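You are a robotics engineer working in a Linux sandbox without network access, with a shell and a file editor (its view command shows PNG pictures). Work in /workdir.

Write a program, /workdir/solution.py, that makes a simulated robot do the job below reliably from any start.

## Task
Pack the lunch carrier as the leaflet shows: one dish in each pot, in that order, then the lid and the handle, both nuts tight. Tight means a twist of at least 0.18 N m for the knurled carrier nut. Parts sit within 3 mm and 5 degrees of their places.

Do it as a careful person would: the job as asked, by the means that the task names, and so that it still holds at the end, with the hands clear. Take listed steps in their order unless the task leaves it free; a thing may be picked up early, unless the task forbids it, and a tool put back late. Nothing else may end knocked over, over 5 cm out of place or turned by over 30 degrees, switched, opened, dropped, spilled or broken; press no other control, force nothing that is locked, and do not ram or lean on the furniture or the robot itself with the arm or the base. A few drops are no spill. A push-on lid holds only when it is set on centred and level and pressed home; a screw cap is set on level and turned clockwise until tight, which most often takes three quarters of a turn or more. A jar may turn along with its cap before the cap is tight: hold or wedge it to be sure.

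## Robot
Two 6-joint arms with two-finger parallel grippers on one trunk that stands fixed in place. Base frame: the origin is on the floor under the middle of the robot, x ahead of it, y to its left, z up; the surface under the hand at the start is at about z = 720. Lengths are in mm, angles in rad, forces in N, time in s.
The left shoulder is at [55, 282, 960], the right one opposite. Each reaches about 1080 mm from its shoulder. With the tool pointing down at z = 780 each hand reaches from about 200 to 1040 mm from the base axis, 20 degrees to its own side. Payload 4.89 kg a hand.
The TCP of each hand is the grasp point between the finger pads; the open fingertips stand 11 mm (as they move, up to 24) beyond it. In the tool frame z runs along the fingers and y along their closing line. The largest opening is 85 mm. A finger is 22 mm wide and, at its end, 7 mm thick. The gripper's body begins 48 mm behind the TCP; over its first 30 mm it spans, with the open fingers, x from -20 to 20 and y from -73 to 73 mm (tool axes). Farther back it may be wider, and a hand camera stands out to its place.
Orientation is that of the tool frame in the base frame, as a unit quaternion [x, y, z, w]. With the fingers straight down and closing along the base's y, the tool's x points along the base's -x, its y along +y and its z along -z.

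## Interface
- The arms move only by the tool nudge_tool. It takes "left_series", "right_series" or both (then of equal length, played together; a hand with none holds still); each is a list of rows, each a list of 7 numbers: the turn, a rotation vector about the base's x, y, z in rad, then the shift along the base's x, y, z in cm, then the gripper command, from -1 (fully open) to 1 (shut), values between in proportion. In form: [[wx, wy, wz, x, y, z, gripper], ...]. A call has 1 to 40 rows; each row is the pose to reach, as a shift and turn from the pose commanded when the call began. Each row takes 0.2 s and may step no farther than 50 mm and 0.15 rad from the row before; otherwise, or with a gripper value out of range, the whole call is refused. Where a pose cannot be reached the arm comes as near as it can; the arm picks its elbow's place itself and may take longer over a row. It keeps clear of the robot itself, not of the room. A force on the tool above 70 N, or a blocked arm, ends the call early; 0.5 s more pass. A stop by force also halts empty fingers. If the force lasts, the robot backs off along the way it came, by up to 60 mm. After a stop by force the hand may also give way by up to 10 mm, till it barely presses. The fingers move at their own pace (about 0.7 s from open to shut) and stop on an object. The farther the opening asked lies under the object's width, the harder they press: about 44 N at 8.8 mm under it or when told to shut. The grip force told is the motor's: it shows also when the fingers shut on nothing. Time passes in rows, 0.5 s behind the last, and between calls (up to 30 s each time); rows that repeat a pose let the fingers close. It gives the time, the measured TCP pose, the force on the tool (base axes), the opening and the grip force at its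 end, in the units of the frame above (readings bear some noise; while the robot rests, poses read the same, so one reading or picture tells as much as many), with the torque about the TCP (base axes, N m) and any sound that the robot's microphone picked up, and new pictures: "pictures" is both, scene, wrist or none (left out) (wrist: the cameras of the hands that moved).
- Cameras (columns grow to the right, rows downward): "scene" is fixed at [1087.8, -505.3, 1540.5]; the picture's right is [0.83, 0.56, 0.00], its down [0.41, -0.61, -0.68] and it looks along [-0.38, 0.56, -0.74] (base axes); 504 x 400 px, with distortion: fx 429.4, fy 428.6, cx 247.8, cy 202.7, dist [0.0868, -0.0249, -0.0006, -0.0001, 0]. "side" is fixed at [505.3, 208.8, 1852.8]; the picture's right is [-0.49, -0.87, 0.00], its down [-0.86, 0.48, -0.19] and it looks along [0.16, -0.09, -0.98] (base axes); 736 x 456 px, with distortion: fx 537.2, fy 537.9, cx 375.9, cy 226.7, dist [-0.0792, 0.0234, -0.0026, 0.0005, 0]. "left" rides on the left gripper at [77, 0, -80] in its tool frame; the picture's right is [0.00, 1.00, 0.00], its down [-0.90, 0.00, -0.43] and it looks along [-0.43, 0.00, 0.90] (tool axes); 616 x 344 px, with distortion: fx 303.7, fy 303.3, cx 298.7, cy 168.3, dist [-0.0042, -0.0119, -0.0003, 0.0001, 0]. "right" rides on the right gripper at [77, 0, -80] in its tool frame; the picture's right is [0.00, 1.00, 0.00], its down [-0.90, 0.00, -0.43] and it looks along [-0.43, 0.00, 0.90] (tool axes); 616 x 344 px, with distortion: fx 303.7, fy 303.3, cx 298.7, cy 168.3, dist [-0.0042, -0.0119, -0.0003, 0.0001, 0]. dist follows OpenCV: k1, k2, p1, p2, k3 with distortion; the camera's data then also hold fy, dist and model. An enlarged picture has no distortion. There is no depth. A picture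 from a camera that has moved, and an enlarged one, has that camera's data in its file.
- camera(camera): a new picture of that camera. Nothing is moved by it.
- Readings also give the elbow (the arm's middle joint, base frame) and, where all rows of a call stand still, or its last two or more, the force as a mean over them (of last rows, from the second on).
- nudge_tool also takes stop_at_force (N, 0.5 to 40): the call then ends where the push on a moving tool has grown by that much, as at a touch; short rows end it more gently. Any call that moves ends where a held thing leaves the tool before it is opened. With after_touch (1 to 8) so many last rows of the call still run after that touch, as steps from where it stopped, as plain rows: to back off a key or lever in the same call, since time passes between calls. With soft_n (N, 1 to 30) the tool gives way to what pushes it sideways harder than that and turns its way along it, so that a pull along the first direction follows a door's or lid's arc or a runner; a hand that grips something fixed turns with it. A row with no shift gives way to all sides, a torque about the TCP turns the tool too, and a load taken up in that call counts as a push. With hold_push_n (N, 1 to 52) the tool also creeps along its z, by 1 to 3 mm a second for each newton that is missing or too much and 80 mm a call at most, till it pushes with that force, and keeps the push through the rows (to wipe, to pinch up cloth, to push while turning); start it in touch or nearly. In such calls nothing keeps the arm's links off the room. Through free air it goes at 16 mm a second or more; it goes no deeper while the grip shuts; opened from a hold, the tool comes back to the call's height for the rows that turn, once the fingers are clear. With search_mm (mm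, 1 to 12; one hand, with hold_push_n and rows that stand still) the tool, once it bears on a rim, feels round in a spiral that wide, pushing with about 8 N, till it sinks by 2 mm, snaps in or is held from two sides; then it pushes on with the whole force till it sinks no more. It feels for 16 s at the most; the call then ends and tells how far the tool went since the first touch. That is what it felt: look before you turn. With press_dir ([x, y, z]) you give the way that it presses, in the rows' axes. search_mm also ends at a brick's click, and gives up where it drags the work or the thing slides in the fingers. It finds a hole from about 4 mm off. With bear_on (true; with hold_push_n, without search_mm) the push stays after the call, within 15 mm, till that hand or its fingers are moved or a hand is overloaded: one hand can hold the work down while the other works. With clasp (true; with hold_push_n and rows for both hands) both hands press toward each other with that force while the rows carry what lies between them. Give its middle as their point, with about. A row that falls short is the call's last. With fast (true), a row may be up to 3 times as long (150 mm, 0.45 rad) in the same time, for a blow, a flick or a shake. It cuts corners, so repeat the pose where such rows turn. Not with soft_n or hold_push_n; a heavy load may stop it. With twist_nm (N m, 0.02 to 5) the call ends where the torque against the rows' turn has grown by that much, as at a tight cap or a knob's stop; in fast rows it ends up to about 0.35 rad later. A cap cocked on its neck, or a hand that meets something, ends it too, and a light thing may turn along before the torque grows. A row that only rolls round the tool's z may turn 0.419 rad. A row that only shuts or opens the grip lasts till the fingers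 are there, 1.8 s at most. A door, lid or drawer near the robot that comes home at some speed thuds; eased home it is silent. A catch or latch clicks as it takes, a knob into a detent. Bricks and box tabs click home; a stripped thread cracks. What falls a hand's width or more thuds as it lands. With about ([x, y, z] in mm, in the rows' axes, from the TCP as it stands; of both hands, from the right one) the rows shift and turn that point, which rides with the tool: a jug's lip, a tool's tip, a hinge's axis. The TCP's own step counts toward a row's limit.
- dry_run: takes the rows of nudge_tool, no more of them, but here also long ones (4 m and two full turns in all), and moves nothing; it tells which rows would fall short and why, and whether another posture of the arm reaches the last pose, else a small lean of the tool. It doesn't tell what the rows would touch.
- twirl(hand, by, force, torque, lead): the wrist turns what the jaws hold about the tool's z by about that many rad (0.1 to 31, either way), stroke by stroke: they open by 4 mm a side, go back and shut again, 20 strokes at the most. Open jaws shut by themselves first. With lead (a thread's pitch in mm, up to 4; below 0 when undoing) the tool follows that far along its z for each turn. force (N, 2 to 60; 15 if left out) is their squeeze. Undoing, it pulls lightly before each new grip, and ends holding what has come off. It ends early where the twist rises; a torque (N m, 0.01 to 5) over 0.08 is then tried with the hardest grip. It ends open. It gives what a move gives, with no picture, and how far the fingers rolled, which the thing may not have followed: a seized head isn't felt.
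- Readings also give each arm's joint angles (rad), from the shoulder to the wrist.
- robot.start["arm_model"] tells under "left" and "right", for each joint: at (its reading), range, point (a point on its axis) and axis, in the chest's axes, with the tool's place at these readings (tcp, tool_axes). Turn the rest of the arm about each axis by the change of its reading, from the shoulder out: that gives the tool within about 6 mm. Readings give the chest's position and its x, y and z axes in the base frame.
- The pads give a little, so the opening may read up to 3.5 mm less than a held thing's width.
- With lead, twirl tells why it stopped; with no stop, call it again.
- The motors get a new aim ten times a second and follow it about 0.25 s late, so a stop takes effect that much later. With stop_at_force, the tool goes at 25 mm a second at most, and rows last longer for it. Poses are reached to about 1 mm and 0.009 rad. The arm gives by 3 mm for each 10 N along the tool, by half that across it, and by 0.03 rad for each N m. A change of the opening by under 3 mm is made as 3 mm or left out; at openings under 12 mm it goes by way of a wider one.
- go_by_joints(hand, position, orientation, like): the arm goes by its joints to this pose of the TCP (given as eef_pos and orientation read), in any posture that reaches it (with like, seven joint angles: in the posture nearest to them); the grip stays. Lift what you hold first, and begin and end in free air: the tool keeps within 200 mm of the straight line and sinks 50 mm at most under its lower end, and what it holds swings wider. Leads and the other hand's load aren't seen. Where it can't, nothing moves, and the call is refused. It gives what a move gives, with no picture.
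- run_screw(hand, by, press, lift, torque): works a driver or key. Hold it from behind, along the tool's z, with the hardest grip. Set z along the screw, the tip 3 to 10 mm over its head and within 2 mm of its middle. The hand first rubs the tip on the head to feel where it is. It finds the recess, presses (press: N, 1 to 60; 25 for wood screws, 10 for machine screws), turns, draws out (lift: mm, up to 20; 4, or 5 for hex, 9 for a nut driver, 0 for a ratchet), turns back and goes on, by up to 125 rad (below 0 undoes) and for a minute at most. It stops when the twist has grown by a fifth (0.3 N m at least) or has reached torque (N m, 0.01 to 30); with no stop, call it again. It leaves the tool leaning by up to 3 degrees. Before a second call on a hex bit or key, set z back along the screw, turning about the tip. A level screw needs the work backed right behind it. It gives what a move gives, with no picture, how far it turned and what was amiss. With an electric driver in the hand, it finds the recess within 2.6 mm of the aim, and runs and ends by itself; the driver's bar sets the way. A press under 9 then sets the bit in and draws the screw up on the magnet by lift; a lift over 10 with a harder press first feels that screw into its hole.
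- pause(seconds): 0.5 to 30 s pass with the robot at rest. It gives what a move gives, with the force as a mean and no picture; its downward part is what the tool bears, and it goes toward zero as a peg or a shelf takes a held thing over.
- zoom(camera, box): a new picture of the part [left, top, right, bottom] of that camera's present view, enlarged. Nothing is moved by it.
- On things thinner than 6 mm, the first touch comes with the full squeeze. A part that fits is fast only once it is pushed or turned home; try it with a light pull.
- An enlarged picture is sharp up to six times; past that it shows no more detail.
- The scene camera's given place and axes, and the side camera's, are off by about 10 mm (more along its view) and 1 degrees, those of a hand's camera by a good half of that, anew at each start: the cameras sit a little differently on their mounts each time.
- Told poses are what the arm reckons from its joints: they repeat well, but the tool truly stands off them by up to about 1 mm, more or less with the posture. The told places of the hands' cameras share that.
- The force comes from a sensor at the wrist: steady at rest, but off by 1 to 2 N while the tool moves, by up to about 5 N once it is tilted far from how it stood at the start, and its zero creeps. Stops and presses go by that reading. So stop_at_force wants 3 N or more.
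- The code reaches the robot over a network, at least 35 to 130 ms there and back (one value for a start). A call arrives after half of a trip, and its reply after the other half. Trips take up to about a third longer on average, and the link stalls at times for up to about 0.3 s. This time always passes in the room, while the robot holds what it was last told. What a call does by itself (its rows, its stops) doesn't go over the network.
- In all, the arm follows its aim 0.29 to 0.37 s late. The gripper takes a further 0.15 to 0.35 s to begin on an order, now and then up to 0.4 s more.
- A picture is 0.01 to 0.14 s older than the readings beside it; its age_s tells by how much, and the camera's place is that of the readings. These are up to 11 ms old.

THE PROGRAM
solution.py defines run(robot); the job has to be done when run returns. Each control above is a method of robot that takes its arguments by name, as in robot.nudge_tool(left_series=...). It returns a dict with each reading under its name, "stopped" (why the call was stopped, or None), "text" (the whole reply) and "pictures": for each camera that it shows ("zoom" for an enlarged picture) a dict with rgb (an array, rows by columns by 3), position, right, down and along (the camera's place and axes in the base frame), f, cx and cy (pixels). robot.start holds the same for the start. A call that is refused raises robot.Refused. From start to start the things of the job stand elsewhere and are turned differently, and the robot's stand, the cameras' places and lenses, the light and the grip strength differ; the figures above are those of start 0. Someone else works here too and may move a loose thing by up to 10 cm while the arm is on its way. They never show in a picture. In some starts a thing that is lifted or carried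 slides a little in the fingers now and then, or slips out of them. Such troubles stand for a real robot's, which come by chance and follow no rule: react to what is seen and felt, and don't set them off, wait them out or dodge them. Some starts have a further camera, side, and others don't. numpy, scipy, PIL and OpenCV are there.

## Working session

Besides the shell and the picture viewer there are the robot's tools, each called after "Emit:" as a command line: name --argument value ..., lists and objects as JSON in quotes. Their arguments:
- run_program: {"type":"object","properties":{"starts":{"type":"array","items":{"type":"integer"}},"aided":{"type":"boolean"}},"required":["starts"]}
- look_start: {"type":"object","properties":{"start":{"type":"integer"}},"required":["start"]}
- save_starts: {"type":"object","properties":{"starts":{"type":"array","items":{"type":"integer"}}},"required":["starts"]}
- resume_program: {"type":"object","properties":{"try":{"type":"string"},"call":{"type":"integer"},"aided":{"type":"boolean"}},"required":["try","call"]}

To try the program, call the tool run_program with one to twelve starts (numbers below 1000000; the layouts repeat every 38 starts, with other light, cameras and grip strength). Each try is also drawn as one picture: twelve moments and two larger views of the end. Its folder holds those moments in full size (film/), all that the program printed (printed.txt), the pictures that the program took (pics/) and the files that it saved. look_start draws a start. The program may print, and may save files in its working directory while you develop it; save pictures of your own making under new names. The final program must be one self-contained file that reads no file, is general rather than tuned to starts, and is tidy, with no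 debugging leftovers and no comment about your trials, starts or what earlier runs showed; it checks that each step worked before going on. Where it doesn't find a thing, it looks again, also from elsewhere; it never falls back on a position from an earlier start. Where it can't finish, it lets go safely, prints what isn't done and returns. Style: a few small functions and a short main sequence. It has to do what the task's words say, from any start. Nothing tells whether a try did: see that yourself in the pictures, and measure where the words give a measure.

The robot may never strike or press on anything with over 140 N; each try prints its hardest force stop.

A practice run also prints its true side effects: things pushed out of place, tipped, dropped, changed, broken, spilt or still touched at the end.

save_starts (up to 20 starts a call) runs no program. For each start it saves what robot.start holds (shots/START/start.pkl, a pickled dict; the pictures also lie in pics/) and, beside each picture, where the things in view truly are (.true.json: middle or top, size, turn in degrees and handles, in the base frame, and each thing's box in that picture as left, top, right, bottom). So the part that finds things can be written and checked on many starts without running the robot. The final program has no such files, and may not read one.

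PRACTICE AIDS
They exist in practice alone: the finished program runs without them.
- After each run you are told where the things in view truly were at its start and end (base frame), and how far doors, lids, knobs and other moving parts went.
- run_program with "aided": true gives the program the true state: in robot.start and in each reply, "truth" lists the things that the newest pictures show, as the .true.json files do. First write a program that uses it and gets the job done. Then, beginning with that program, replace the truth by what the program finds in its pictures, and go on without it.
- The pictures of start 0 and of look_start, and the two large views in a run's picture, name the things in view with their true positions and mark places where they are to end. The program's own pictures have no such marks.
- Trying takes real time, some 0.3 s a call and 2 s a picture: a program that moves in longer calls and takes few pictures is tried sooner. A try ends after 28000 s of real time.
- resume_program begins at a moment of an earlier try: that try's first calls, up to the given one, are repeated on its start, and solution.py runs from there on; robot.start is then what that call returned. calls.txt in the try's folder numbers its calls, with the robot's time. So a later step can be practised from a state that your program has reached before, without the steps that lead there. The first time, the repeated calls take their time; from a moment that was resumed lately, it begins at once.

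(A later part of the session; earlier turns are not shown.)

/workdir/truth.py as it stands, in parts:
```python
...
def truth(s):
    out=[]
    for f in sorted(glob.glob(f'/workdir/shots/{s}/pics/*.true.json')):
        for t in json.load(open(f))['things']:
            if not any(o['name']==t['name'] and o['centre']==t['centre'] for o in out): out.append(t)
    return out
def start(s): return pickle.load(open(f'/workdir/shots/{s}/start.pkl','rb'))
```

```bash
cd /workdir && ls -la . dev runs && cat truth.py && cat dev/base.py
```

```text
.:
total 44
drwxr-xr-x  7 agent agent 4096 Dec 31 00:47 .
drwxr-xr-x 22 root  root  4096 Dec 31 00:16 ..
drwxr-xr-x  2 agent agent 4096 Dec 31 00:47 dev
drwxr-xr-x  2 agent agent 4096 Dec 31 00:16 pics
drwxr-xr-x 13 agent agent 4096 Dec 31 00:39 runs
drwxr-xr-x 40 agent agent 4096 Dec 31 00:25 shots
-rw-r--r--  1 agent agent 5113 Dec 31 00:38 solution.py
drwxr-xr-x  3 agent agent 4096 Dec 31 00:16 start0
-rw-r--r--  1 agent agent  362 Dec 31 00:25 truth.py

dev:
total 60
drwxr-xr-x 2 agent agent 4096 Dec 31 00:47 .
drwxr-xr-x 7 agent agent 4096 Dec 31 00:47 ..
-rw-r--r-- 1 agent agent 2805 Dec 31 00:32 base.py
-rw-r--r-- 1 agent agent 2204 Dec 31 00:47 c1.py
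-rw-r--r-- 1 agent agent 1193 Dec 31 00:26 ex1.py
-rw-r--r-- 1 agent agent 1840 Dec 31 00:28 ex2.py
-rw-r--r-- 1 agent agent 2170 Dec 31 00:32 ex3.py
-rw-r--r-- 1 agent agent 2308 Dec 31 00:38 ex4.py
-rw-r--r-- 1 agent agent 1807 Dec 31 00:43 g1.py
-rw-r--r-- 1 agent agent 2197 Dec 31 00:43 g2.py
-rw-r--r-- 1 agent agent 3084 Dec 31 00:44 g3.py
-rw-r--r-- 1 agent agent 1620 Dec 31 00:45 m1.py
-rw-r--r-- 1 agent agent  707 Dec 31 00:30 sheet.py
-rw-r--r-- 1 agent agent 6094 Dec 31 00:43 vis0.py

runs:
total 52
drwxr-xr-x 13 agent agent 4096 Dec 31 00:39 .
drwxr-xr-x  7 agent agent 4096 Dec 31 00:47 ..
drwxr-xr-x  4 agent agent 4096 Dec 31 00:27 003_start0
drwxr-xr-x  4 agent agent 4096 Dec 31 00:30 004_start0
drwxr-xr-x  4 agent agent 4096 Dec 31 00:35 005_start0
drwxr-xr-x  4 agent agent 4096 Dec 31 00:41 006_start0
drwxr-xr-x  4 agent agent 4096 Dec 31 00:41 006_start10
drwxr-xr-x  4 agent agent 4096 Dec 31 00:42 006_start17
drwxr-xr-x  4 agent agent 4096 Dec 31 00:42 006_start18
drwxr-xr-x  4 agent agent 4096 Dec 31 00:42 006_start21
drwxr-xr-x  4 agent agent 4096 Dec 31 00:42 006_start31
drwxr-xr-x  4 agent agent 4096 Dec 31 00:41 006_start32
drwxr-xr-x  4 agent agent 4096 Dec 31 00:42 006_start35
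import json,glob,pickle
def truth(s):
    out=[]
    for f in sorted(glob.glob(f'/workdir/shots/{s}/pics/*.true.json')):
        for t in json.load(open(f))['things']:
            if not any(o['name']==t['name'] and o['centre']==t['centre'] for o in out): out.append(t)
    return out
def start(s): return pickle.load(open(f'/workdir/shots/{s}/start.pkl','rb'))
import math
import numpy as np
import cv2
from scipy.spatial.transform import Rotation as Rot

DOWN = np.array([[-1.0, 0, 0], [0, 1, 0], [0, 0, -1]])

def rz(a):
    return Rot.from_rotvec([0, 0, a]).as_matrix()

def rot(v):
    return Rot.from_rotvec(v).as_matrix()

class Arm:
    def __init__(self, robot, side):
        self.robot, self.side = robot, side
        self.read(robot.start)
        self.cp, self.cR = self.p.copy(), self.R.copy()
        self.grip = -1.0
    def read(self, r):
        s = self.side
        self.last = r
        self.p = np.array(r[s + '_eef_pos'], float)
        self.R = Rot.from_quat(r[s + '_orientation']).as_matrix()
        self.F = np.array(r[s + '_wrist_force'], float)
        self.M = np.array(r[s + '_moment'], float)
        self.width = r[s + '_grip_width']
        self.gf = r[s + '_grip_force']
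        self.q = np.array(r[s + '_joint angles'], float)
    def move(self, p=None, R=None, grip=None, step=40.0, turn=0.13, hold=1, **kw):
        p = self.cp if p is None else np.array(p, float)
        R = self.cR if R is None else R
        if grip is not None: self.grip = grip
        while True:
            w = Rot.from_matrix(R @ self.cR.T).as_rotvec()
            d = p - self.cp
            n = max(1, math.ceil(np.linalg.norm(d) / step), math.ceil(np.linalg.norm(w) / turn))
            m = min(n, 40 - hold)
            rows = [[*(w * i / n), *(d * i / n / 10), self.grip] for i in range(1, m + 1)]
            if m == n: rows += [rows[-1]] * hold
            r = self.robot.nudge_tool(**{self.side + '_series': [[float(x) for x in row] for row in rows]}, **kw)
            self.read(r)
            if r['stopped']:
                self.cp, self.cR = self.p.copy(), self.R.copy()
                return r
            self.cp = self.cp + d * m / n
            self.cR = rot(w * m / n) @ self.cR
            if np.linalg.norm(self.cp - self.p) > 4 and np.linalg.norm(self.F) < 8:
                print('short', self.cp - self.p); self.cp, self.cR = self.p.copy(), self.R.copy(); return r
            if m == n: return r

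def G(w): return float(np.clip(1 - (w - 0.4) / 42.55, -1, 1))
def tip(w): return 24 - 57.15 * (0.9948 - math.sqrt(1 - (w / 114.3 - 0.102) ** 2))
def Z(u, v, k): return [u - 308 / k, v - 172 / k, u + 308 / k, v + 172 / k]
def show(a, tag=''):
    r = a.last
    print(tag, a.side, 't', r['clock'], a.p, 'F', a.F, 'M', a.M, 'w', a.width, 'gf', a.gf, r['stopped'], [l for l in r['text'].split('\n') if not l.startswith(('left_', 'right_', 'chest', 'clock'))])
def tr(r, *names):
    for t in r.get('truth', []):
        if any(n in t['name'] for n in names): print('   ', t['name'], t['centre'], t['yaw'], t['tilt'], t['foot_top_z'], {k:v for k,v in t.items() if k not in ('name','centre','yaw','tilt','foot_top_z','box','size')})
```

```bash
cd /workdir && cat dev/vis0.py && cat dev/g1.py && cat dev/g3.py
```

```text
import math, pickle, glob
import numpy as np, cv2
from scipy.spatial.transform import Rotation
from numpy.linalg import inv, norm
X,Y,Z=np.eye(3)
def pose(place=(0,0,0), turn=(0,0,0)):
    T=np.eye(4); T[:3,:3]=Rotation.from_rotvec(turn).as_matrix(); T[:3,3]=place; return T
def apply(T,P): return np.asarray(P)@T[:3,:3].T+T[:3,3]
def unit(v): return v/np.maximum(norm(v,axis=-1,keepdims=True),1e-9)
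class Hand:
    def __init__(s): s.mount=np.eye(4)
class View:
    def __init__(s,pic,hand,tool,width):
        rgb=pic['rgb']
        s.f=np.array([pic['f'],pic.get('fy',pic['f'])]); s.c=np.array([pic['cx'],pic['cy']])
        if 'dist' in pic:
            K=np.array([[s.f[0],0,s.c[0]],[0,s.f[1],s.c[1]],[0,0,1]])
            rgb=cv2.undistort(rgb,K,np.array(pic['dist'],float))
        s.rgb=rgb
        s.img=cv2.GaussianBlur(np.sqrt(rgb.astype(np.float32)/255+0.02),(0,0),1.0)
        s.told=np.eye(4); s.told[:3,:3]=Rotation.from_matrix(np.column_stack([pic['right'],pic['down'],pic['along']])).as_matrix(); s.told[:3,3]=pic['position']
        s.hand,s.tool,s.width=hand,tool,width
    @property
    def eye(s): return s.told@s.hand.mount
    def pix(s,C): return C[...,:2]/np.maximum(C[...,2:],1)*s.f+s.c
    def sample(s,uv,img=None):
        uv=uv.astype(np.float32)
        return cv2.remap(s.img if img is None else img,uv[...,0],uv[...,1],cv2.INTER_LINEAR,borderMode=cv2.BORDER_REPLICATE)
    def clear(s,W):
        P=apply(inv(s.tool),W); e=apply(inv(s.tool),s.eye[:3,3])
        k=(e[0]-12)/np.maximum(e[0]-P[:,0],1e-6); Q=e+k[:,None]*(P-e)
        back=26-Q[:,2]; side=np.abs(Q[:,1])-s.width/2
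        hid=(k<1)&(back>0)&(side>-3-0.2*np.minimum(back,40))&(side<12+np.maximum(back-22,0)*2.5)
        uv=s.pix(apply(inv(s.eye),W)); h,w=s.img.shape[:2]
        return ~hid&(uv[:,0]>3)&(uv[:,0]<w-4)&(uv[:,1]>3)&(uv[:,1]<h-4)
def ring(r,z,x=0,n=48,skip=0):
    a=np.linspace(skip,2*math.pi-skip,n,endpoint=False)+(math.pi-skip)/n+(math.pi if x>0 else 0)
    u=np.column_stack([np.cos(a),np.sin(a),0*a])
    return r*u+[x,0,z],np.cross(Z,u)
def bar(a,b,r,eye,n=12):
    a,b=np.array(a,float),np.array(b,float); t=unit(b-a); side=unit(np.cross(t,eye-a))
    line=np.linspace(a,b,n)
    return np.vstack([line+r*side,line-r*side]),np.tile(t,(2*n,1))
def outline(profile,eye,n=48):
    pr=np.array(profile,float); mid=Z*pr[:,1].mean(); v=unit(eye-mid)
    u=unit(np.cross(v,Z+1e-3*X)); a=np.linspace(0,2*math.pi,n,endpoint=False)[:,None]+0.03
    d0=np.cos(a)*u+np.sin(a)*np.cross(v,u); d=unit(d0+v*pr[:,0].max()/norm(eye-mid))
    flat=unit(d*[1,1,0]); k=np.argmax(np.outer(norm(d[:,:2],axis=1),pr[:,0])+np.outer(d[:,2],pr[:,1]),1)
    return flat*pr[k,:1]+Z*pr[k,1:],np.cross(v,d0)
def behind(P,eye,r,z):
    k=(z-P[:,2])/(eye[2]-P[:,2]); Q=P+k[:,None]*(eye-P)
    return (k>1e-3)&(k<1)&(norm(Q[:,:2],axis=1)<r)
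def facing(F,eye):
    P,T=F; m=np.sum(np.cross(T,Z)*unit(eye-P),1)>0.1
    return P[m],T[m]
def join(*Fs,eye=None,hide=()):
    P,T=np.vstack([f[0] for f in Fs]),np.vstack([f[1] for f in Fs])
    m=np.ones(len(P),bool)
    for r,z in hide: m&=~behind(P,eye,r,z)
    return P,T,m
def trace(model,T,view):
    M=inv(view.eye)@T
    P,D,m=model(inv(M)[:3,3])
    m=m&view.clear(apply(T,P))
    C=apply(M,P); uv=view.pix(C); t=unit(view.pix(apply(M,P+0.1*D))-uv)
    return P,C,uv,np.column_stack([t[:,1],-t[:,0]]),m,M
def edges(view,uv,n,reach):
    s=np.arange(-reach-1,reach+1.01,0.5); t=n[:,::-1]*[1,-1]
    prof=sum(view.sample(uv[:,None]+s[:,None]*n[:,None]+k*t[:,None]) for k in(-1.5,0,1.5))/3
    g=norm(prof[:,2:]-prof[:,:-2],axis=2); s=s[1:-1]
    a,b,c=g[:,:-2],g[:,1:-1],g[:,2:]
    val=np.where((b>=a)&(b>c),b,0)
    k=np.argmax(val*np.exp(-(s[1:-1]/reach)**2),1); i=np.arange(len(k))
    off=s[1:-1][k]+0.25*(a-c)[i,k]/np.minimum((a-2*b+c)[i,k],-1e-9)
    return off,val[i,k]
def fit(model,views,T,reach=(8,5,3,2,2),free=(1,)*6,mount=False):
    for w in reach:
        H=np.diag(np.r_[np.where(free,[30,30,30,.02,.02,.02],1e12),np.full(6,1e12) if not mount else [30,30,30,.02,.02,.02]]); b=np.zeros(12); good=tot=0; rs=[]
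        for v in views:
            P,C,uv,n,m,M=trace(model,T,v)
            if not m.any(): continue
            P,C,uv,n=P[m],C[m],uv[m],n[m]
            off,val=edges(v,uv,n,w)
            g=np.column_stack([n*v.f,-np.sum(n*v.f*C[:,:2],1)/C[:,2]])/C[:,2:]; h=g@M[:3,:3]
            J=np.hstack([np.cross(P,h),h,-np.cross(C,g),-g])
            wt=np.minimum(val/0.03,1)/(1+(off/(0.35*w))**2)
            H+=J.T@(J*wt[:,None]); b+=J.T@(wt*off); good+=np.sum((abs(off)<1.2)&(val>0.012)); tot+=len(off); rs.append(np.median(abs(off)))
        d=np.linalg.solve(H,b); T=T@pose(d[3:6],d[:3])
        if mount: views[0].hand.mount=views[0].hand.mount@pose(d[9:],d[6:9])
    return T,good/max(tot,1),np.round(rs,2)
def draw(model,T,v,scale=1):
    im=cv2.resize(v.rgb,None,fx=scale,fy=scale,interpolation=cv2.INTER_CUBIC) if scale!=1 else v.rgb.copy()
    P,C,uv,n,m,M=trace(model,T,v)
    for p in uv[m]: cv2.circle(im,tuple(np.round(((p+.5)*scale-.5)*16).astype(int)),12,(255,0,255),-1,cv2.LINE_AA,4)
    return im
def tile(ims,out,cols=3):
    h=max(i.shape[0] for i in ims); w=max(i.shape[1] for i in ims)
    W=np.zeros((h*((len(ims)+cols-1)//cols),w*cols,3),np.uint8)
    for k,i in enumerate(ims): W[h*(k//cols):h*(k//cols)+i.shape[0],w*(k%cols):w*(k%cols)+i.shape[1]]=i
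    cv2.imwrite(out,W[...,::-1])
def load(run):
    hands={'left':Hand(),'right':Hand()}; out=[]
    for e in pickle.load(open(run+'/log.pkl','rb')):
        pic=dict(e['pic']); pic['rgb']=cv2.imdecode(pic['rgb'],1)
        T=np.eye(4); T[:3,:3]=e['R']; T[:3,3]=e['p']
        v=View(pic,hands[e['side']],T,e['w']); v.tag,v.t,v.side=e['tag'],e['t'],e['side']; out.append(v)
    return out
def tpose(t): return pose([*t['centre'][:2],t['centre'][2]-t['size'][2]/2],Z*math.radians(t['yaw']))
def shift(model,T,v,reach=30):
    P,C,uv,n,m,M=trace(model,T,v); uv,n=uv[m],n[m]
    s=np.arange(-reach,reach+1,1.5); S=np.stack(np.meshgrid(s,s),-1).reshape(-1,1,2)
    g=norm(v.sample(uv+S+n)-v.sample(uv+S-n),axis=2)
    return S[np.argmax(np.minimum(g,0.1).mean(1)),0]
import sys; sys.path.insert(0,'/workdir/dev')
from vis0 import *
def ears(g,z): return [ring(r,z,s*g['ex'],n,k) for s in(1,-1) for r,n,k in((g['er'],20,0.8),(g['hr'],12,0))]
G={'pot':dict(ro=54.5,ri=51,ex=68,er=9.5,hr=4.3,ez=27),
   'lid':dict(ro=55,rz=6.5,ex=68,er=9.5,hr=4.3,ez=8)}
def pot(g): return lambda e: join(ring(g['ro'],38,n=64),ring(g['ri'],38,n=64),*ears(g,g['ez']),eye=e,hide=[(55,38)])
def lid(g): return lambda e: join(ring(g['ro'],g['rz'],n=96),*ears(g,8),eye=e,hide=[(11,27),(11,18)])
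def calib(V,side,model):
    vs=[v for v in V if v.side==side and v.tag.startswith('cal')]
    T=tpose(vs[0].t)
    c0=[v.c.copy() for v in vs]
    sh=[shift(model,T,v) for v in vs]
    for v,s in zip(vs,sh): v.c=v.c+s
    # coarse: move the mount so that the shifts vanish
    from scipy.optimize import least_squares
    tgt=[v.pix(apply(inv(v.eye),T[:3,3]+Z*20)) for v in vs]
    for v,c in zip(vs,c0): v.c=c
    def res(p): return np.r_[np.concatenate([v.pix(apply(inv(v.told@pose(p[3:6],p[:3]/100)),T[:3,3]+Z*20+p[6:]))-t for v,t in zip(vs,tgt)]),p*[2,2,2,.2,.2,.2,1,1,1]]
    p=least_squares(res,np.zeros(9)).x
    vs[0].hand.mount=pose(p[3:6],p[:3]/100); T[:3,3]+=p[6:]
    T,q,rs=fit(model,vs,T,reach=(5,4,3,3,2,2,2),mount=True)
    return vs,T,q,rs
if __name__=='__main__':
  for run in sorted(glob.glob('/workdir/runs/006_*')):
    V=load(run); ims=[]
    for side,model in(('left',pot(G['pot'])),('right',lid(G['lid']))):
        vs,T,q,rs=calib(V,side,model); m=vs[0].hand.mount
        print(run[-8:],side,'mount',m[:3,3].round(1),np.degrees(Rotation.from_matrix(m[:3,:3]).as_rotvec()).round(2),'err',(T[:3,3]-tpose(vs[0].t)[:3,3]).round(1),'tilt',np.degrees(T[:2,2]).round(2),round(q,2),rs)
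        ims+=[draw(model,T,v) for v in vs[:6:2]]
    if run.endswith('t0'): tile(ims,'/tmp/a.png')
import sys; sys.path.insert(0,'/workdir/dev')
from g2 import *
POT=lambda e: join(ring(54.35,36.5,n=64),ring(50.8,36.5,n=64),*ears(dict(ex=68,er=9.5,hr=4),30),eye=e,hide=[(55,36.5)])
LID=lid(dict(ro=55,rz=6.7,ex=68,er=9.5,hr=4))
def getall():
    R=[load(r) for r in sorted(glob.glob('/workdir/runs/006_*'))]
    for V in R: calib(V,'left',POT); calib(V,'right',LID)
    return R
def frame(g): return lambda e: join(ring(g['r'],g['z'],n=64),*[bar([s*g['ex'],0,15],[s*g['ex'],0,148],g['rr'],e,14) for s in(1,-1)],*[bar([s*g['ex'],0,153],[s*g['ex'],0,170],g['tr'],e,8) for s in(1,-1)],*[facing2(ring(g['er'],g['top'],s*g['ex'],16),[s*g['ex'],0,0],e) for s in(1,-1)])
def facing2(F,c,e):
    P,T=F; a=math.atan2(c[1]-e[1],c[0]-e[0]); t=a+np.linspace(-1.3,1.3,7); u=np.column_stack([np.cos(t),np.sin(t),0*t]); r=norm(P[0,:2]-c[:2])
    return r*u+[c[0],0,P[0,2]],np.cross(Z,u)
def handle(g): return lambda e: join(*ears(g,4),bar([-20,0,g['gz']],[20,0,g['gz']],g['gr'],e,12))
def nut(g): return lambda e: join(ring(g['r'],g['z'],n=40),ring(g['hr'],g['z'],n=12))
def tub(g): return lambda e: join(ring(g['r'],g['z'],n=48))
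def flan(g): return lambda e: join(ring(g['r'],g['z'],n=48),ring(g['ri'],g['zi'],n=48))
def cake(g): return lambda e: join(outline([(g['r0'],0),(g['r'],g['z0']),(g['r'],g['z1']),(g['r1'],g['h'])],e))
if __name__=='__main__':
    R=getall(); ims=[]
    def groups(name,model,tag='pair',free=(1,)*6):
        out=[]
        for V in R:
            for side in('left','right'):
                vs=[v for v in V if v.tag==tag and name in v.t['name'] and v.side==side and v.t['tilt']==0]
                for i in range(0,len(vs),2):
                    T,q,rs=fit(model,vs[i:i+2],tpose(vs[i].t),reach=(6,4,3),free=free)
                    if q>0.5: out.append([vs[i:i+2],T])
        return out
    for name,make,g,keys,tag,free in(
        ('frame',frame,dict(r=58,z=4,ex=68,rr=3,tr=3,er=2.5,top=172),['r','ex','rr','tr','top'],'frame',(0,0,1,1,1,1)),
        ('handle',handle,dict(ex=68,er=12,hr=4,gz=52,gr=9),None,'pair',(1,)*6),
        ('nut',nut,dict(r=13.3,z=16,hr=3),['r','hr'],'pair',(1,1,0,1,1,1)),
        ('tub',tub,dict(r=24.5,z=22),['r'],'pair',(1,1,0,1,1,1)),
        ('flan',flan,dict(r=27,z=20,ri=24.5,zi=19.5),['r','ri','zi'],'pair',(1,1,0,1,1,1)),
        ('corn',cake,dict(r0=24,r=28,z0=4,z1=16,r1=24,h=20),['r','z0','z1','r1'],'pair',(0,0,0,1,1,1)),
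        ('patty',cake,dict(r0=23,r=27,z0=5,z1=17,r1=22,h=22),['r','z0','z1','r1'],'pair',(0,0,0,1,1,1))):
        gr=groups(name,make(g),tag,free); print(name,len(gr))
        geom(make,g,keys or list(g),gr,free=free,iters=(3,3,2,2,2))
        E=np.array([np.r_[T[:3,3]-tpose(vs[0].t)[:3,3],np.degrees(T[:2,2])] for vs,T in gr]); print('   mean',E.mean(0).round(2),'sd',E.std(0).round(2))
        if name=='frame':
            for vs,T in gr: print('    ',vs[0].side,T[:3,3].round(2),round(math.degrees(math.atan2(T[1,0],T[0,0])),2))
            ims+=[draw(make(g),gr[k][1],gr[k][0][j]) for k,j in((0,0),(3,1),(4,0))]
        else: ims+=[draw(make(g),gr[0][1],gr[0][0][0])]
    tile(ims,'/tmp/a.png')
```

View /workdir/start0/pics/000_scene.png

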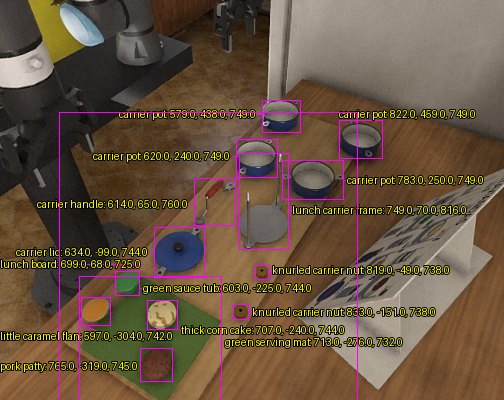

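```bash
cd /workdir && cat dev/ex3.py dev/ex4.py && python3 -c "
from truth import *
for t in truth(0): print({k:v for k,v in t.items() if k!='box'})
s=start(0); print(s.keys()); print(s['text'][:1500])
"; ls runs/005_start0 runs/005_start0/film; cat runs/005_start0/printed.txt | head -60
```

```text
def run(robot):
    L, A = Arm(robot,'left'), Arm(robot,'right')
    fy=math.radians(-88); F=np.array([749,70,0.])
    def pot(c,yaw,k):
        yaw=math.radians(yaw)
        e=np.array([math.cos(yaw),math.sin(yaw),0]); n=np.array([-e[1],e[0],0])
        R=rz(yaw)@DOWN
        g=np.array([*c,0.])-53*n
        L.move([*g[:2],1000]); L.move(R=R,grip=G(30))
        L.move([*g[:2],810],pictures='wrist'); L.move([*g[:2],768-18+24],stop_at_force=5); show(L,'down')
        L.move(grip=1,hold=6); show(L,'grip')
        L.move([*g[:2],960],pictures='both',hold=3); show(L,'lift'); tr(L.last,'pot')
        e=np.array([math.cos(fy),math.sin(fy),0]); n=np.array([-e[1],e[0],0]); g=F-53*n
        L.move([*g[:2],935],rz(fy)@DOWN,pictures='wrist',hold=3); show(L,'above'); tr(L.last,'pot','frame')
        robot.zoom(camera='right',box=Z(299,168,2))
        L.move([*g[:2],905],stop_at_force=3,step=2,pictures='wrist'); show(L,'in'); tr(L.last,'pot','frame')
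        robot.zoom(camera='right',box=Z(299,168,2))
        L.move([*g[:2],770+34*k],stop_at_force=4,step=5,pictures='wrist'); show(L,'seat'); tr(L.last,'pot','frame')
        L.move(grip=G(20),hold=3); L.move([*g[:2],960],pictures='both'); tr(L.last,'pot','frame')
        L.move([620,300,1000])
    def watch():
        R=rz(1.2)@rot([0,-0.7,0])@DOWN
        A.move(np.array([749,70,905])-R@(np.array([77,0,-80.])+np.array([-.43,0,.903])*330),R)
    watch()
    pot([620,240],-88,0)
    A.move([600,-200,1000],DOWN)
    for name,c,d in (('corn',[707,-240,744],56),('patty',[765,-319,745],54),('green',[603,-225,750],49),('flan',[597,-304,748],54)):
        A.move([c[0],c[1],850],rz(1.57)@DOWN if name in('green','flan') else DOWN,grip=G(d+16))
        if name in ('green','flan'): A.move(R=DOWN)
        A.move([c[0],c[1],c[2]-6+20],stop_at_force=4,pictures='wrist'); show(A,name)
        for w in (d+6,d+2.5,d-0.7,d-4):
            A.move(grip=G(w),hold=4); show(A,'w%.1f'%w)
            if A.gf>2: break
        A.move([c[0],c[1],c[2]+25],hold=3,pictures='wrist'); show(A,'lift'); tr(A.last,name)
        A.move([c[0],c[1],c[2]-6+20],hold=1); A.move(grip=G(d+16),hold=3); A.move([c[0],c[1],850],pictures='wrist')
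import pickle, time
CAM=np.array([77,0,-80.])
def run(robot):
    L, A = Arm(robot,'left'), Arm(robot,'right')
    T=robot.start['truth']; log=[]
    def keep(a,pic,tag,t=None):
        d=dict(pic); d['rgb']=cv2.imencode('.png',pic['rgb'])[1]
        log.append(dict(pic=d,side=a.side,p=a.p,R=a.R,w=a.width,tag=tag,t=t))
    def zoom(a,c,rad,tag,t):
        P=robot.start['pictures'][a.side]
        ax=np.array([[0,1,0],[-.903,0,-.43],[-.43,0,.903]])
        q=ax@(a.R.T@(np.array(c)-a.p)-CAM)
        u,v=P['cx']+P['f']*q[0]/q[2],P['cy']+P['f']*q[1]/q[2]
        k=float(np.clip(172/(rad*P['f']/q[2]),1.0,6))
        u=np.clip(u,308/k,616-308/k); v=np.clip(v,172/k,344-172/k)
        keep(a,robot.zoom(camera=a.side,box=[float(x) for x in Z(u,v,k)])['pictures']['zoom'],tag,t)
    def named(n): return [t for t in T if n in t['name']]
    def home(a): a.move([560,330 if a is L else -330,1080],DOWN)
    home(L); home(A)
    fr=named('frame')[0]
    for a,s in ((L,1),(A,-1)):
        for p in ([600,s*280,1100],[600,s*100,1100]):
            r=a.move(p,rot([0,0.1,0])@DOWN,pictures='wrist'); keep(a,r['pictures'][a.side],'survey')
        t=min(named('pot'),key=lambda t:t['centre'][0]+t['centre'][1]) if a is L else named('lid')[0]
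        c=np.array(t['centre']); c[2]=t['foot_top_z'][1]-(0 if a is L else 20)
        for z,yaws in ((940,(0,2,-2)),(1130,(0,))):
            for y in yaws:
                if y==-2: a.move(R=DOWN,hold=0)
                a.move([c[0],c[1],z],rz(y)@DOWN,turn=0.4 if y else 0.14); zoom(a,c,88,'cal%d'%z,t)
            a.move(R=DOWN,turn=0.4)
        for yaw,tilt in ((0,0.5),(1.57*s,-0.3)):
            R=rz(yaw)@rot([0,tilt,0])@DOWN
            a.move(c-R@(CAM+np.array([-.43,0,.903])*320),R); zoom(a,c,88,'caltilt',t)
        c=np.array(fr['centre'])
        for y in (0,1.57*s):
            a.move([c[0],c[1],1000],rz(y)@DOWN); zoom(a,c+[0,0,10],125,'frame',fr)
        a.move(R=DOWN)
        for t in (named('pot')+named('handle') if a is L else named('lid')+named('corn')+named('patty')+named('tub')+named('flan')+named('nut')):
            c=np.array(t['centre'])
            for dy in (-90,90):
                a.move([c[0]-50,c[1]+dy-(60 if c[1]>400 else 0),960],DOWN); zoom(a,c,t['size'][0]/2+15,'pair',t)
        home(a)
    pickle.dump(log,open('log.pkl','wb'))
{'name': 'lunch carrier frame', 'centre': [749.0, 70.0, 816.0], 'size': [160.0, 116.0, 173.0], 'yaw': -88.0, 'tilt': 0, 'foot_top_z': [730.0, 902.0]}
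{'name': 'carrier pot', 'centre': [783.0, 250.0, 749.0], 'size': [155.0, 109.0, 38.0], 'yaw': -148.0, 'tilt': 0, 'foot_top_z': [730.0, 768.0]}
{'name': 'thick corn cake', 'centre': [707.0, -240.0, 744.0], 'size': [56.0, 56.0, 20.0], 'yaw': 49.0, 'tilt': 0, 'foot_top_z': [734.0, 754.0]}
{'name': 'carrier pot', 'centre': [620.0, 240.0, 749.0], 'size': [155.0, 109.0, 38.0], 'yaw': -88.0, 'tilt': 0, 'foot_top_z': [730.0, 768.0]}
{'name': 'pork patty', 'centre': [765.0, -319.0, 745.0], 'size': [54.0, 54.0, 22.0], 'yaw': -88.0, 'tilt': 0, 'foot_top_z': [734.0, 756.0]}
{'name': 'carrier pot', 'centre': [822.0, 459.0, 749.0], 'size': [155.0, 109.0, 38.0], 'yaw': -49.0, 'tilt': 0, 'foot_top_z': [730.0, 768.0]}
{'name': 'green sauce tub', 'centre': [603.0, -225.0, 744.0], 'size': [49.0, 49.0, 22.0], 'yaw': 177.0, 'tilt': 9, 'foot_top_z': [729.0, 759.0]}
{'name': 'carrier pot', 'centre': [579.0, 438.0, 749.0], 'size': [155.0, 109.0, 38.0], 'yaw': 82.0, 'tilt': 0, 'foot_top_z': [730.0, 768.0]}
{'name': 'little caramel flan', 'centre': [597.0, -304.0, 742.0], 'size': [54.0, 54.0, 20.0], 'yaw': -23.0, 'tilt': 6, 'foot_top_z': [728.0, 756.0]}
{'name': 'carrier lid', 'centre': [634.0, -99.0, 744.0], 'size': [155.0, 110.0, 28.0], 'yaw': -88.0, 'tilt': 0, 'foot_top_z': [730.0, 758.0]}
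{'name': 'carrier handle', 'centre': [614.0, 65.0, 760.0], 'size': [160.0, 24.0, 61.0], 'yaw': -88.0, 'tilt': 0, 'foot_top_z': [730.0, 791.0]}
{'name': 'knurled carrier nut', 'centre': [819.0, -49.0, 738.0], 'size': [27.0, 27.0, 16.0], 'yaw': -160.0, 'tilt': 0, 'foot_top_z': [730.0, 746.0]}
{'name': 'knurled carrier nut', 'centre': [833.0, -151.0, 738.0], 'size': [27.0, 27.0, 16.0], 'yaw': -48.0, 'tilt': 0, 'foot_top_z': [730.0, 746.0]}
{'name': 'green serving mat', 'centre': [713.0, -276.0, 732.0], 'size': [176.0, 200.0, 4.0], 'yaw': -88.0, 'tilt': 0, 'foot_top_z': [730.0, 734.0]}
{'name': 'lunch board', 'centre': [699.0, 68.0, 725.0], 'size': [880.0, 290.0, 10.0], 'yaw': -88.0, 'tilt': 0, 'foot_top_z': [720.0, 730.0]}
dict_keys(['stopped', 'text', 'clock', 'left_eef_pos', 'left_orientation', 'left_wrist_force', 'left_moment', 'left_grip_width', 'left_grip_force', 'left_joint angles', 'left_elbow', 'right_eef_pos', 'right_orientation', 'right_wrist_force', 'right_moment', 'right_grip_width', 'right_grip_force', 'right_joint angles', 'right_elbow', 'chest position', 'chest axes', 'pictures', 'arm_model'])
clock: 0.0
left_eef_pos: [554.9, 267.3, 1053.0]
left_orientation: [0.0, 1.0, 0.0, 0.0]
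left_wrist_force: [0.0, 0.0, 0.0]
left_moment: [0.0, 0.0, 0.0]
left_grip_width: 85.3
left_grip_force: 0.0
left_joint angles: [0.038, 0.044, 0.0, 1.758, 1.801, 1.571, 0.038]
left_elbow: [79.0, 412.0, 1384.8]
right_eef_pos: [566.7, -229.2, 1069.1]
right_orientation: [-0.001, 1.0, 0.0, 0.0]
right_wrist_force: [0.0, 0.0, 0.0]
right_moment: [0.0, 0.0, 0.0]
right_grip_width: 85.3
right_grip_force: 0.2
right_joint angles: [0.11, 0.093, 0.0, 1.663, 1.756, 1.571, 0.108]
right_elbow: [97.9, -409.1, 1383.2]
chest position: [-0.2, -0.0, 959.9]
chest axes: [[1.0, 0.0, 0.0], [0.0, 1.0, 0.0], [0.0, 0.0, 1.0]]
runs/005_start0:
calls.txt
film
film.png
pics
printed.txt
solution.py

runs/005_start0/film:
00_0s.png
01_15s.png
02_22s.png
03_27s.png
04_39s.png
05_52s.png
06_65s.png
07_77s.png
08_91s.png
09_97s.png
10_111s.png
11_123s.png
down left t 12.3 [566.9 238.2 773.7] F [-0.6  0.1  0.7] M [-0.01 -0.08  0.02] w 29.2 gf 0.0 None ["left joints allow a turn about the tool's z of: [1.571, -4.363]"]
grip left t 14.8 [566.9 238.2 773.7] F [-0.3  0.1  0.6] M [-0.05 -0.07 -0.01] w 4.8 gf 41.5 None ["left joints allow a turn about the tool's z of: [1.571, -4.363]"]
lift left t 17.2 [566.4 237.9 960.1] F [-0.4  0.3 -1.3] M [-0.05  0.02  0.  ] w 4.8 gf 41.5 None ["left joints allow a turn about the tool's z of: [1.571, -4.363]"]
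    carrier pot [783.0, 250.0, 749.0] -148.0 0 [730.0, 768.0] {}
    carrier pot [619.0, 240.0, 935.0] -88.0 0 [916.0, 954.0] {}
    carrier pot [822.0, 459.0, 749.0] -49.0 0 [730.0, 768.0] {}
    carrier pot [579.0, 438.0, 749.0] 82.0 0 [730.0, 768.0] {}
above left t 19.7 [696.   68.2 934.6] F [-0.2 -0.3 -0.9] M [0.05 0.03 0.  ] w 4.8 gf 40.7 None ["left joints allow a turn about the tool's z of: [1.745, -4.189]"]
    lunch carrier frame [752.0, 76.0, 816.0] -95.0 0 [730.0, 902.0] {}
    carrier pot [783.0, 250.0, 749.0] -148.0 0 [730.0, 768.0] {}
    carrier pot [748.0, 70.0, 910.0] -88.0 1 [890.0, 930.0] {}
    carrier pot [822.0, 459.0, 749.0] -49.0 0 [730.0, 768.0] {}
    carrier pot [579.0, 438.0, 749.0] 82.0 0 [730.0, 768.0] {}
in left t 22.4 [696.1  68.2 920.8] F [ 0.2 -0.8 -0.2] M [0.1  0.09 0.  ] w 4.8 gf 40.6 stopped in row 10 (left hand): the force on the tool changed by as much as was asked; the commanded pose now lies on the row's line, as far along as the tool got ["left joints allow a turn about the tool's z of: [1.745, -4.189]", "stopped in row 10 (left hand): the force on the tool changed by as much as was asked; the commanded pose now lies on the row's line, as far along as the tool got"]
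    lunch carrier frame [752.0, 76.0, 816.0] -95.0 0 [730.0, 902.0] {}
    carrier pot [783.0, 250.0, 749.0] -148.0 0 [730.0, 768.0] {}
    carrier pot [748.0, 70.0, 896.0] -88.0 0 [876.0, 916.0] {}
    carrier pot [822.0, 459.0, 749.0] -49.0 0 [730.0, 768.0] {}
    carrier pot [579.0, 438.0, 749.0] 82.0 0 [730.0, 768.0] {}
seat left t 23.7 [696.3  67.8 919.1] F [ 0.5 -0.6 -1.1] M [0.08 0.15 0.02] w 4.8 gf 40.9 stopped in row 3 (left hand): the force on the tool changed by as much as was asked; the commanded pose now lies on the row's line, as far along as the tool got ["left joints allow a turn about the tool's z of: [1.745, -4.189]", "stopped in row 3 (left hand): the force on the tool changed by as much as was asked; the commanded pose now lies on the row's line, as far along as the tool got"]
    lunch carrier frame [752.0, 76.0, 816.0] -95.0 0 [730.0, 902.0] {}
    carrier pot [783.0, 250.0, 749.0] -148.0 0 [730.0, 768.0] {}
    carrier pot [749.0, 70.0, 895.0] -88.0 3 [871.0, 918.0] {}
    carrier pot [822.0, 459.0, 749.0] -49.0 0 [730.0, 768.0] {}
    carrier pot [579.0, 438.0, 749.0] 82.0 0 [730.0, 768.0] {}
    lunch carrier frame [752.0, 73.0, 816.0] -95.0 0 [730.0, 902.0] {}
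    carrier pot [783.0, 250.0, 749.0] -148.0 0 [730.0, 768.0] {}
    carrier pot [743.0, 70.0, 755.0] -26.0 0 [736.0, 774.0] {}
    carrier pot [822.0, 459.0, 749.0] -49.0 0 [730.0, 768.0] {}
    carrier pot [579.0, 438.0, 749.0] 82.0 0 [730.0, 768.0] {}
corn right t 39.1 [ 707.  -240.4  757.7] F [ 0.  -0.1  0.3] M [0.01 0.   0.04] w 72.4 gf 0.1 None ["right joints allow a turn about the tool's z of: [2.967, -3.142]"]
w62.0 right t 41.3 [ 707.  -240.3  757.7] F [-0.1 -0.2  0.3] M [ 0.02 -0.02  0.04] w 61.9 gf 0.1 None ["right joints allow a turn about the tool's z of: [2.967, -3.142]"]
w58.5 right t 43.1 [ 707.  -240.4  757.7] F [ 0.1 -0.1  0.6] M [0.01 0.02 0.04] w 58.1 gf 0.1 None ["right joints allow a turn about the tool's z of: [2.967, -3.142]"]
w55.3 right t 44.8 [ 707.  -240.4  757.8] F [ 0.1 -0.1  0.4] M [0.   0.02 0.03] w 55.1 gf 0.3 None ["right joints allow a turn about the tool's z of: [2.967, -3.142]"]
w52.0 right t 47.0 [ 707.  -240.3  758.1] F [ 0.2 -0.2  1. ] M [0.02 0.02 0.03] w 51.7 gf 1.1 None ["right joints allow a turn about the tool's z of: [2.967, -3.142]"]
lift right t 48.5 [ 706.8 -240.5  769.2] F [ 0.3 -0.3 -1.4] M [0.06 0.04 0.  ] w 51.7 gf 0.4 None ["right joints allow a turn about the tool's z of: [2.967, -3.142]"]
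    thick corn cake [707.0, -242.0, 755.0] 49.0 0 [745.0, 765.0] {}
patty right t 59.6 [ 764.9 -319.6  759.4] F [0.2 0.1 1. ] M [-0.01  0.03  0.03] w 68.7 gf 0.0 None ["right joints allow a turn about the tool's z of: [2.967, -2.967]"]
w60.0 right t 61.8 [ 765.  -319.6  759.5] F [0.3 0.3 0.5] M [-0.04  0.04  0.03] w 59.5 gf 0.1 None ["right joints allow a turn about the tool's z of: [2.967, -2.967]"]
w56.5 right t 63.5 [ 765.  -319.6  759.5] F [0.4 0.4 0.7] M [-0.06  0.06  0.04] w 56.8 gf 0.0 None ["right joints allow a turn about the tool's z of: [2.967, -2.967]"]
w53.3 right t 65.3 [ 765.  -319.6  759.5] F [0.4 0.3 1. ] M [-0.06  0.05  0.04] w 52.7 gf 1.1 None ["right joints allow a turn about the tool's z of: [2.967, -2.967]"]
w50.0 right t 67.5 [ 765.  -319.6  759.7] F [0.2 0.3 1.8] M [-0.04  0.01  0.04] w 51.3 gf 3.4 None ["right joints allow a turn about the tool's z of: [2.967, -2.967]"]
lift right t 69.0 [ 765.2 -319.7  770.3] F [ 0.  -0.1 -0.8] M [ 0.02 -0.02  0.02] w 50.7 gf 3.6 None ["right joints allow a turn about the tool's z of: [2.967, -2.967]"]
    pork patty [765.0, -321.0, 756.0] -87.0 0 [745.0, 767.0] {}
green right t 85.4 [ 603.  -225.7  764.3] F [ 0.3 -0.9  1.4] M [0.11 0.01 0.02] w 64.3 gf 0.1 None ["right joints allow a turn about the tool's z of: [2.793, -3.142]"]
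w55.0 right t 87.5 [ 603.  -225.7  764.4] F [ 0.1 -0.7  1.3] M [ 0.1  -0.02  0.02] w 54.7 gf 0.0 None ["right joints allow a turn about the tool's z of: [2.793, -3.142]"]
w51.5 right t 89.3 [ 603.  -225.7  764.4] F [ 0.  -0.6  1.4] M [ 0.09 -0.03  0.01] w 51.7 gf 0.1 None ["right joints allow a turn about the tool's z of: [2.793, -3.142]"]
w48.3 right t 91.1 [ 603.  -225.7  764.4] F [ 0.1 -0.9  1.4] M [ 0.11 -0.02  0.02] w 48.3 gf 2.2 None ["right joints allow a turn about the tool's z of: [2.793, -3.142]"]
lift right t 92.6 [ 602.8 -225.6  774.6] F [ 0.5 -0.1 -0.7] M [0.01 0.08 0.  ] w 48.3 gf 1.8 None ["right joints allow a turn about the tool's z of: [2.793, -3.142]"]
    green sauce tub [603.0, -227.0, 754.0] 177.0 9 [739.0, 769.0] {}
    green serving mat [713.0, -276.0, 732.0] -88.0 0 [730.0, 734.0] {}
flan right t 108.9 [ 597.1 -304.8  762.3] F [0.5 0.2 1.2] M [-0.02  0.08  0.03] w 70.0 gf 0.0 None ["right joints allow a turn about the tool's z of: [2.967, -2.967]"]
w60.0 right t 111.0 [ 597.1 -304.8  762.3] F [0.3 0.1 0.9] M [-0.01  0.04  0.04] w 59.8 gf 0.1 None ["right joints allow a turn about the tool's z of: [2.967, -2.967]"]
w56.5 right t 112.8 [ 597.1 -304.8  762.3] F [0.1 0.2 0.6] M [-0.03  0.    0.03] w 56.1 gf 0.1 None ["right joints allow a turn about the tool's z of: [2.967, -2.967]"]
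w53.3 right t 114.6 [ 597.1 -304.8  762.3] F [0.5 0.2 0.8] M [-0.04  0.07  0.04] w 53.0 gf 0.1 None ["right joints allow a turn about the tool's z of: [2.967, -2.967]"]
w50.0 right t 116.8 [ 597.1 -304.8  762.5] F [0.4 0.2 1.5] M [-0.03  0.04  0.03] w 50.0 gf 1.3 None ["right joints allow a turn about the tool's z of: [2.967, -2.967]"]
lift right t 118.4 [ 596.9 -304.6  773.3] F [ 0.4 -0.1 -0.5] M [0.02 0.05 0.01] w 49.6 gf 1.1 None ["right joints allow a turn about the tool's z of: [2.967, -2.967]"]
    little caramel flan [597.0, -305.0, 753.0] -24.0 6 [739.0, 767.0] {}
```

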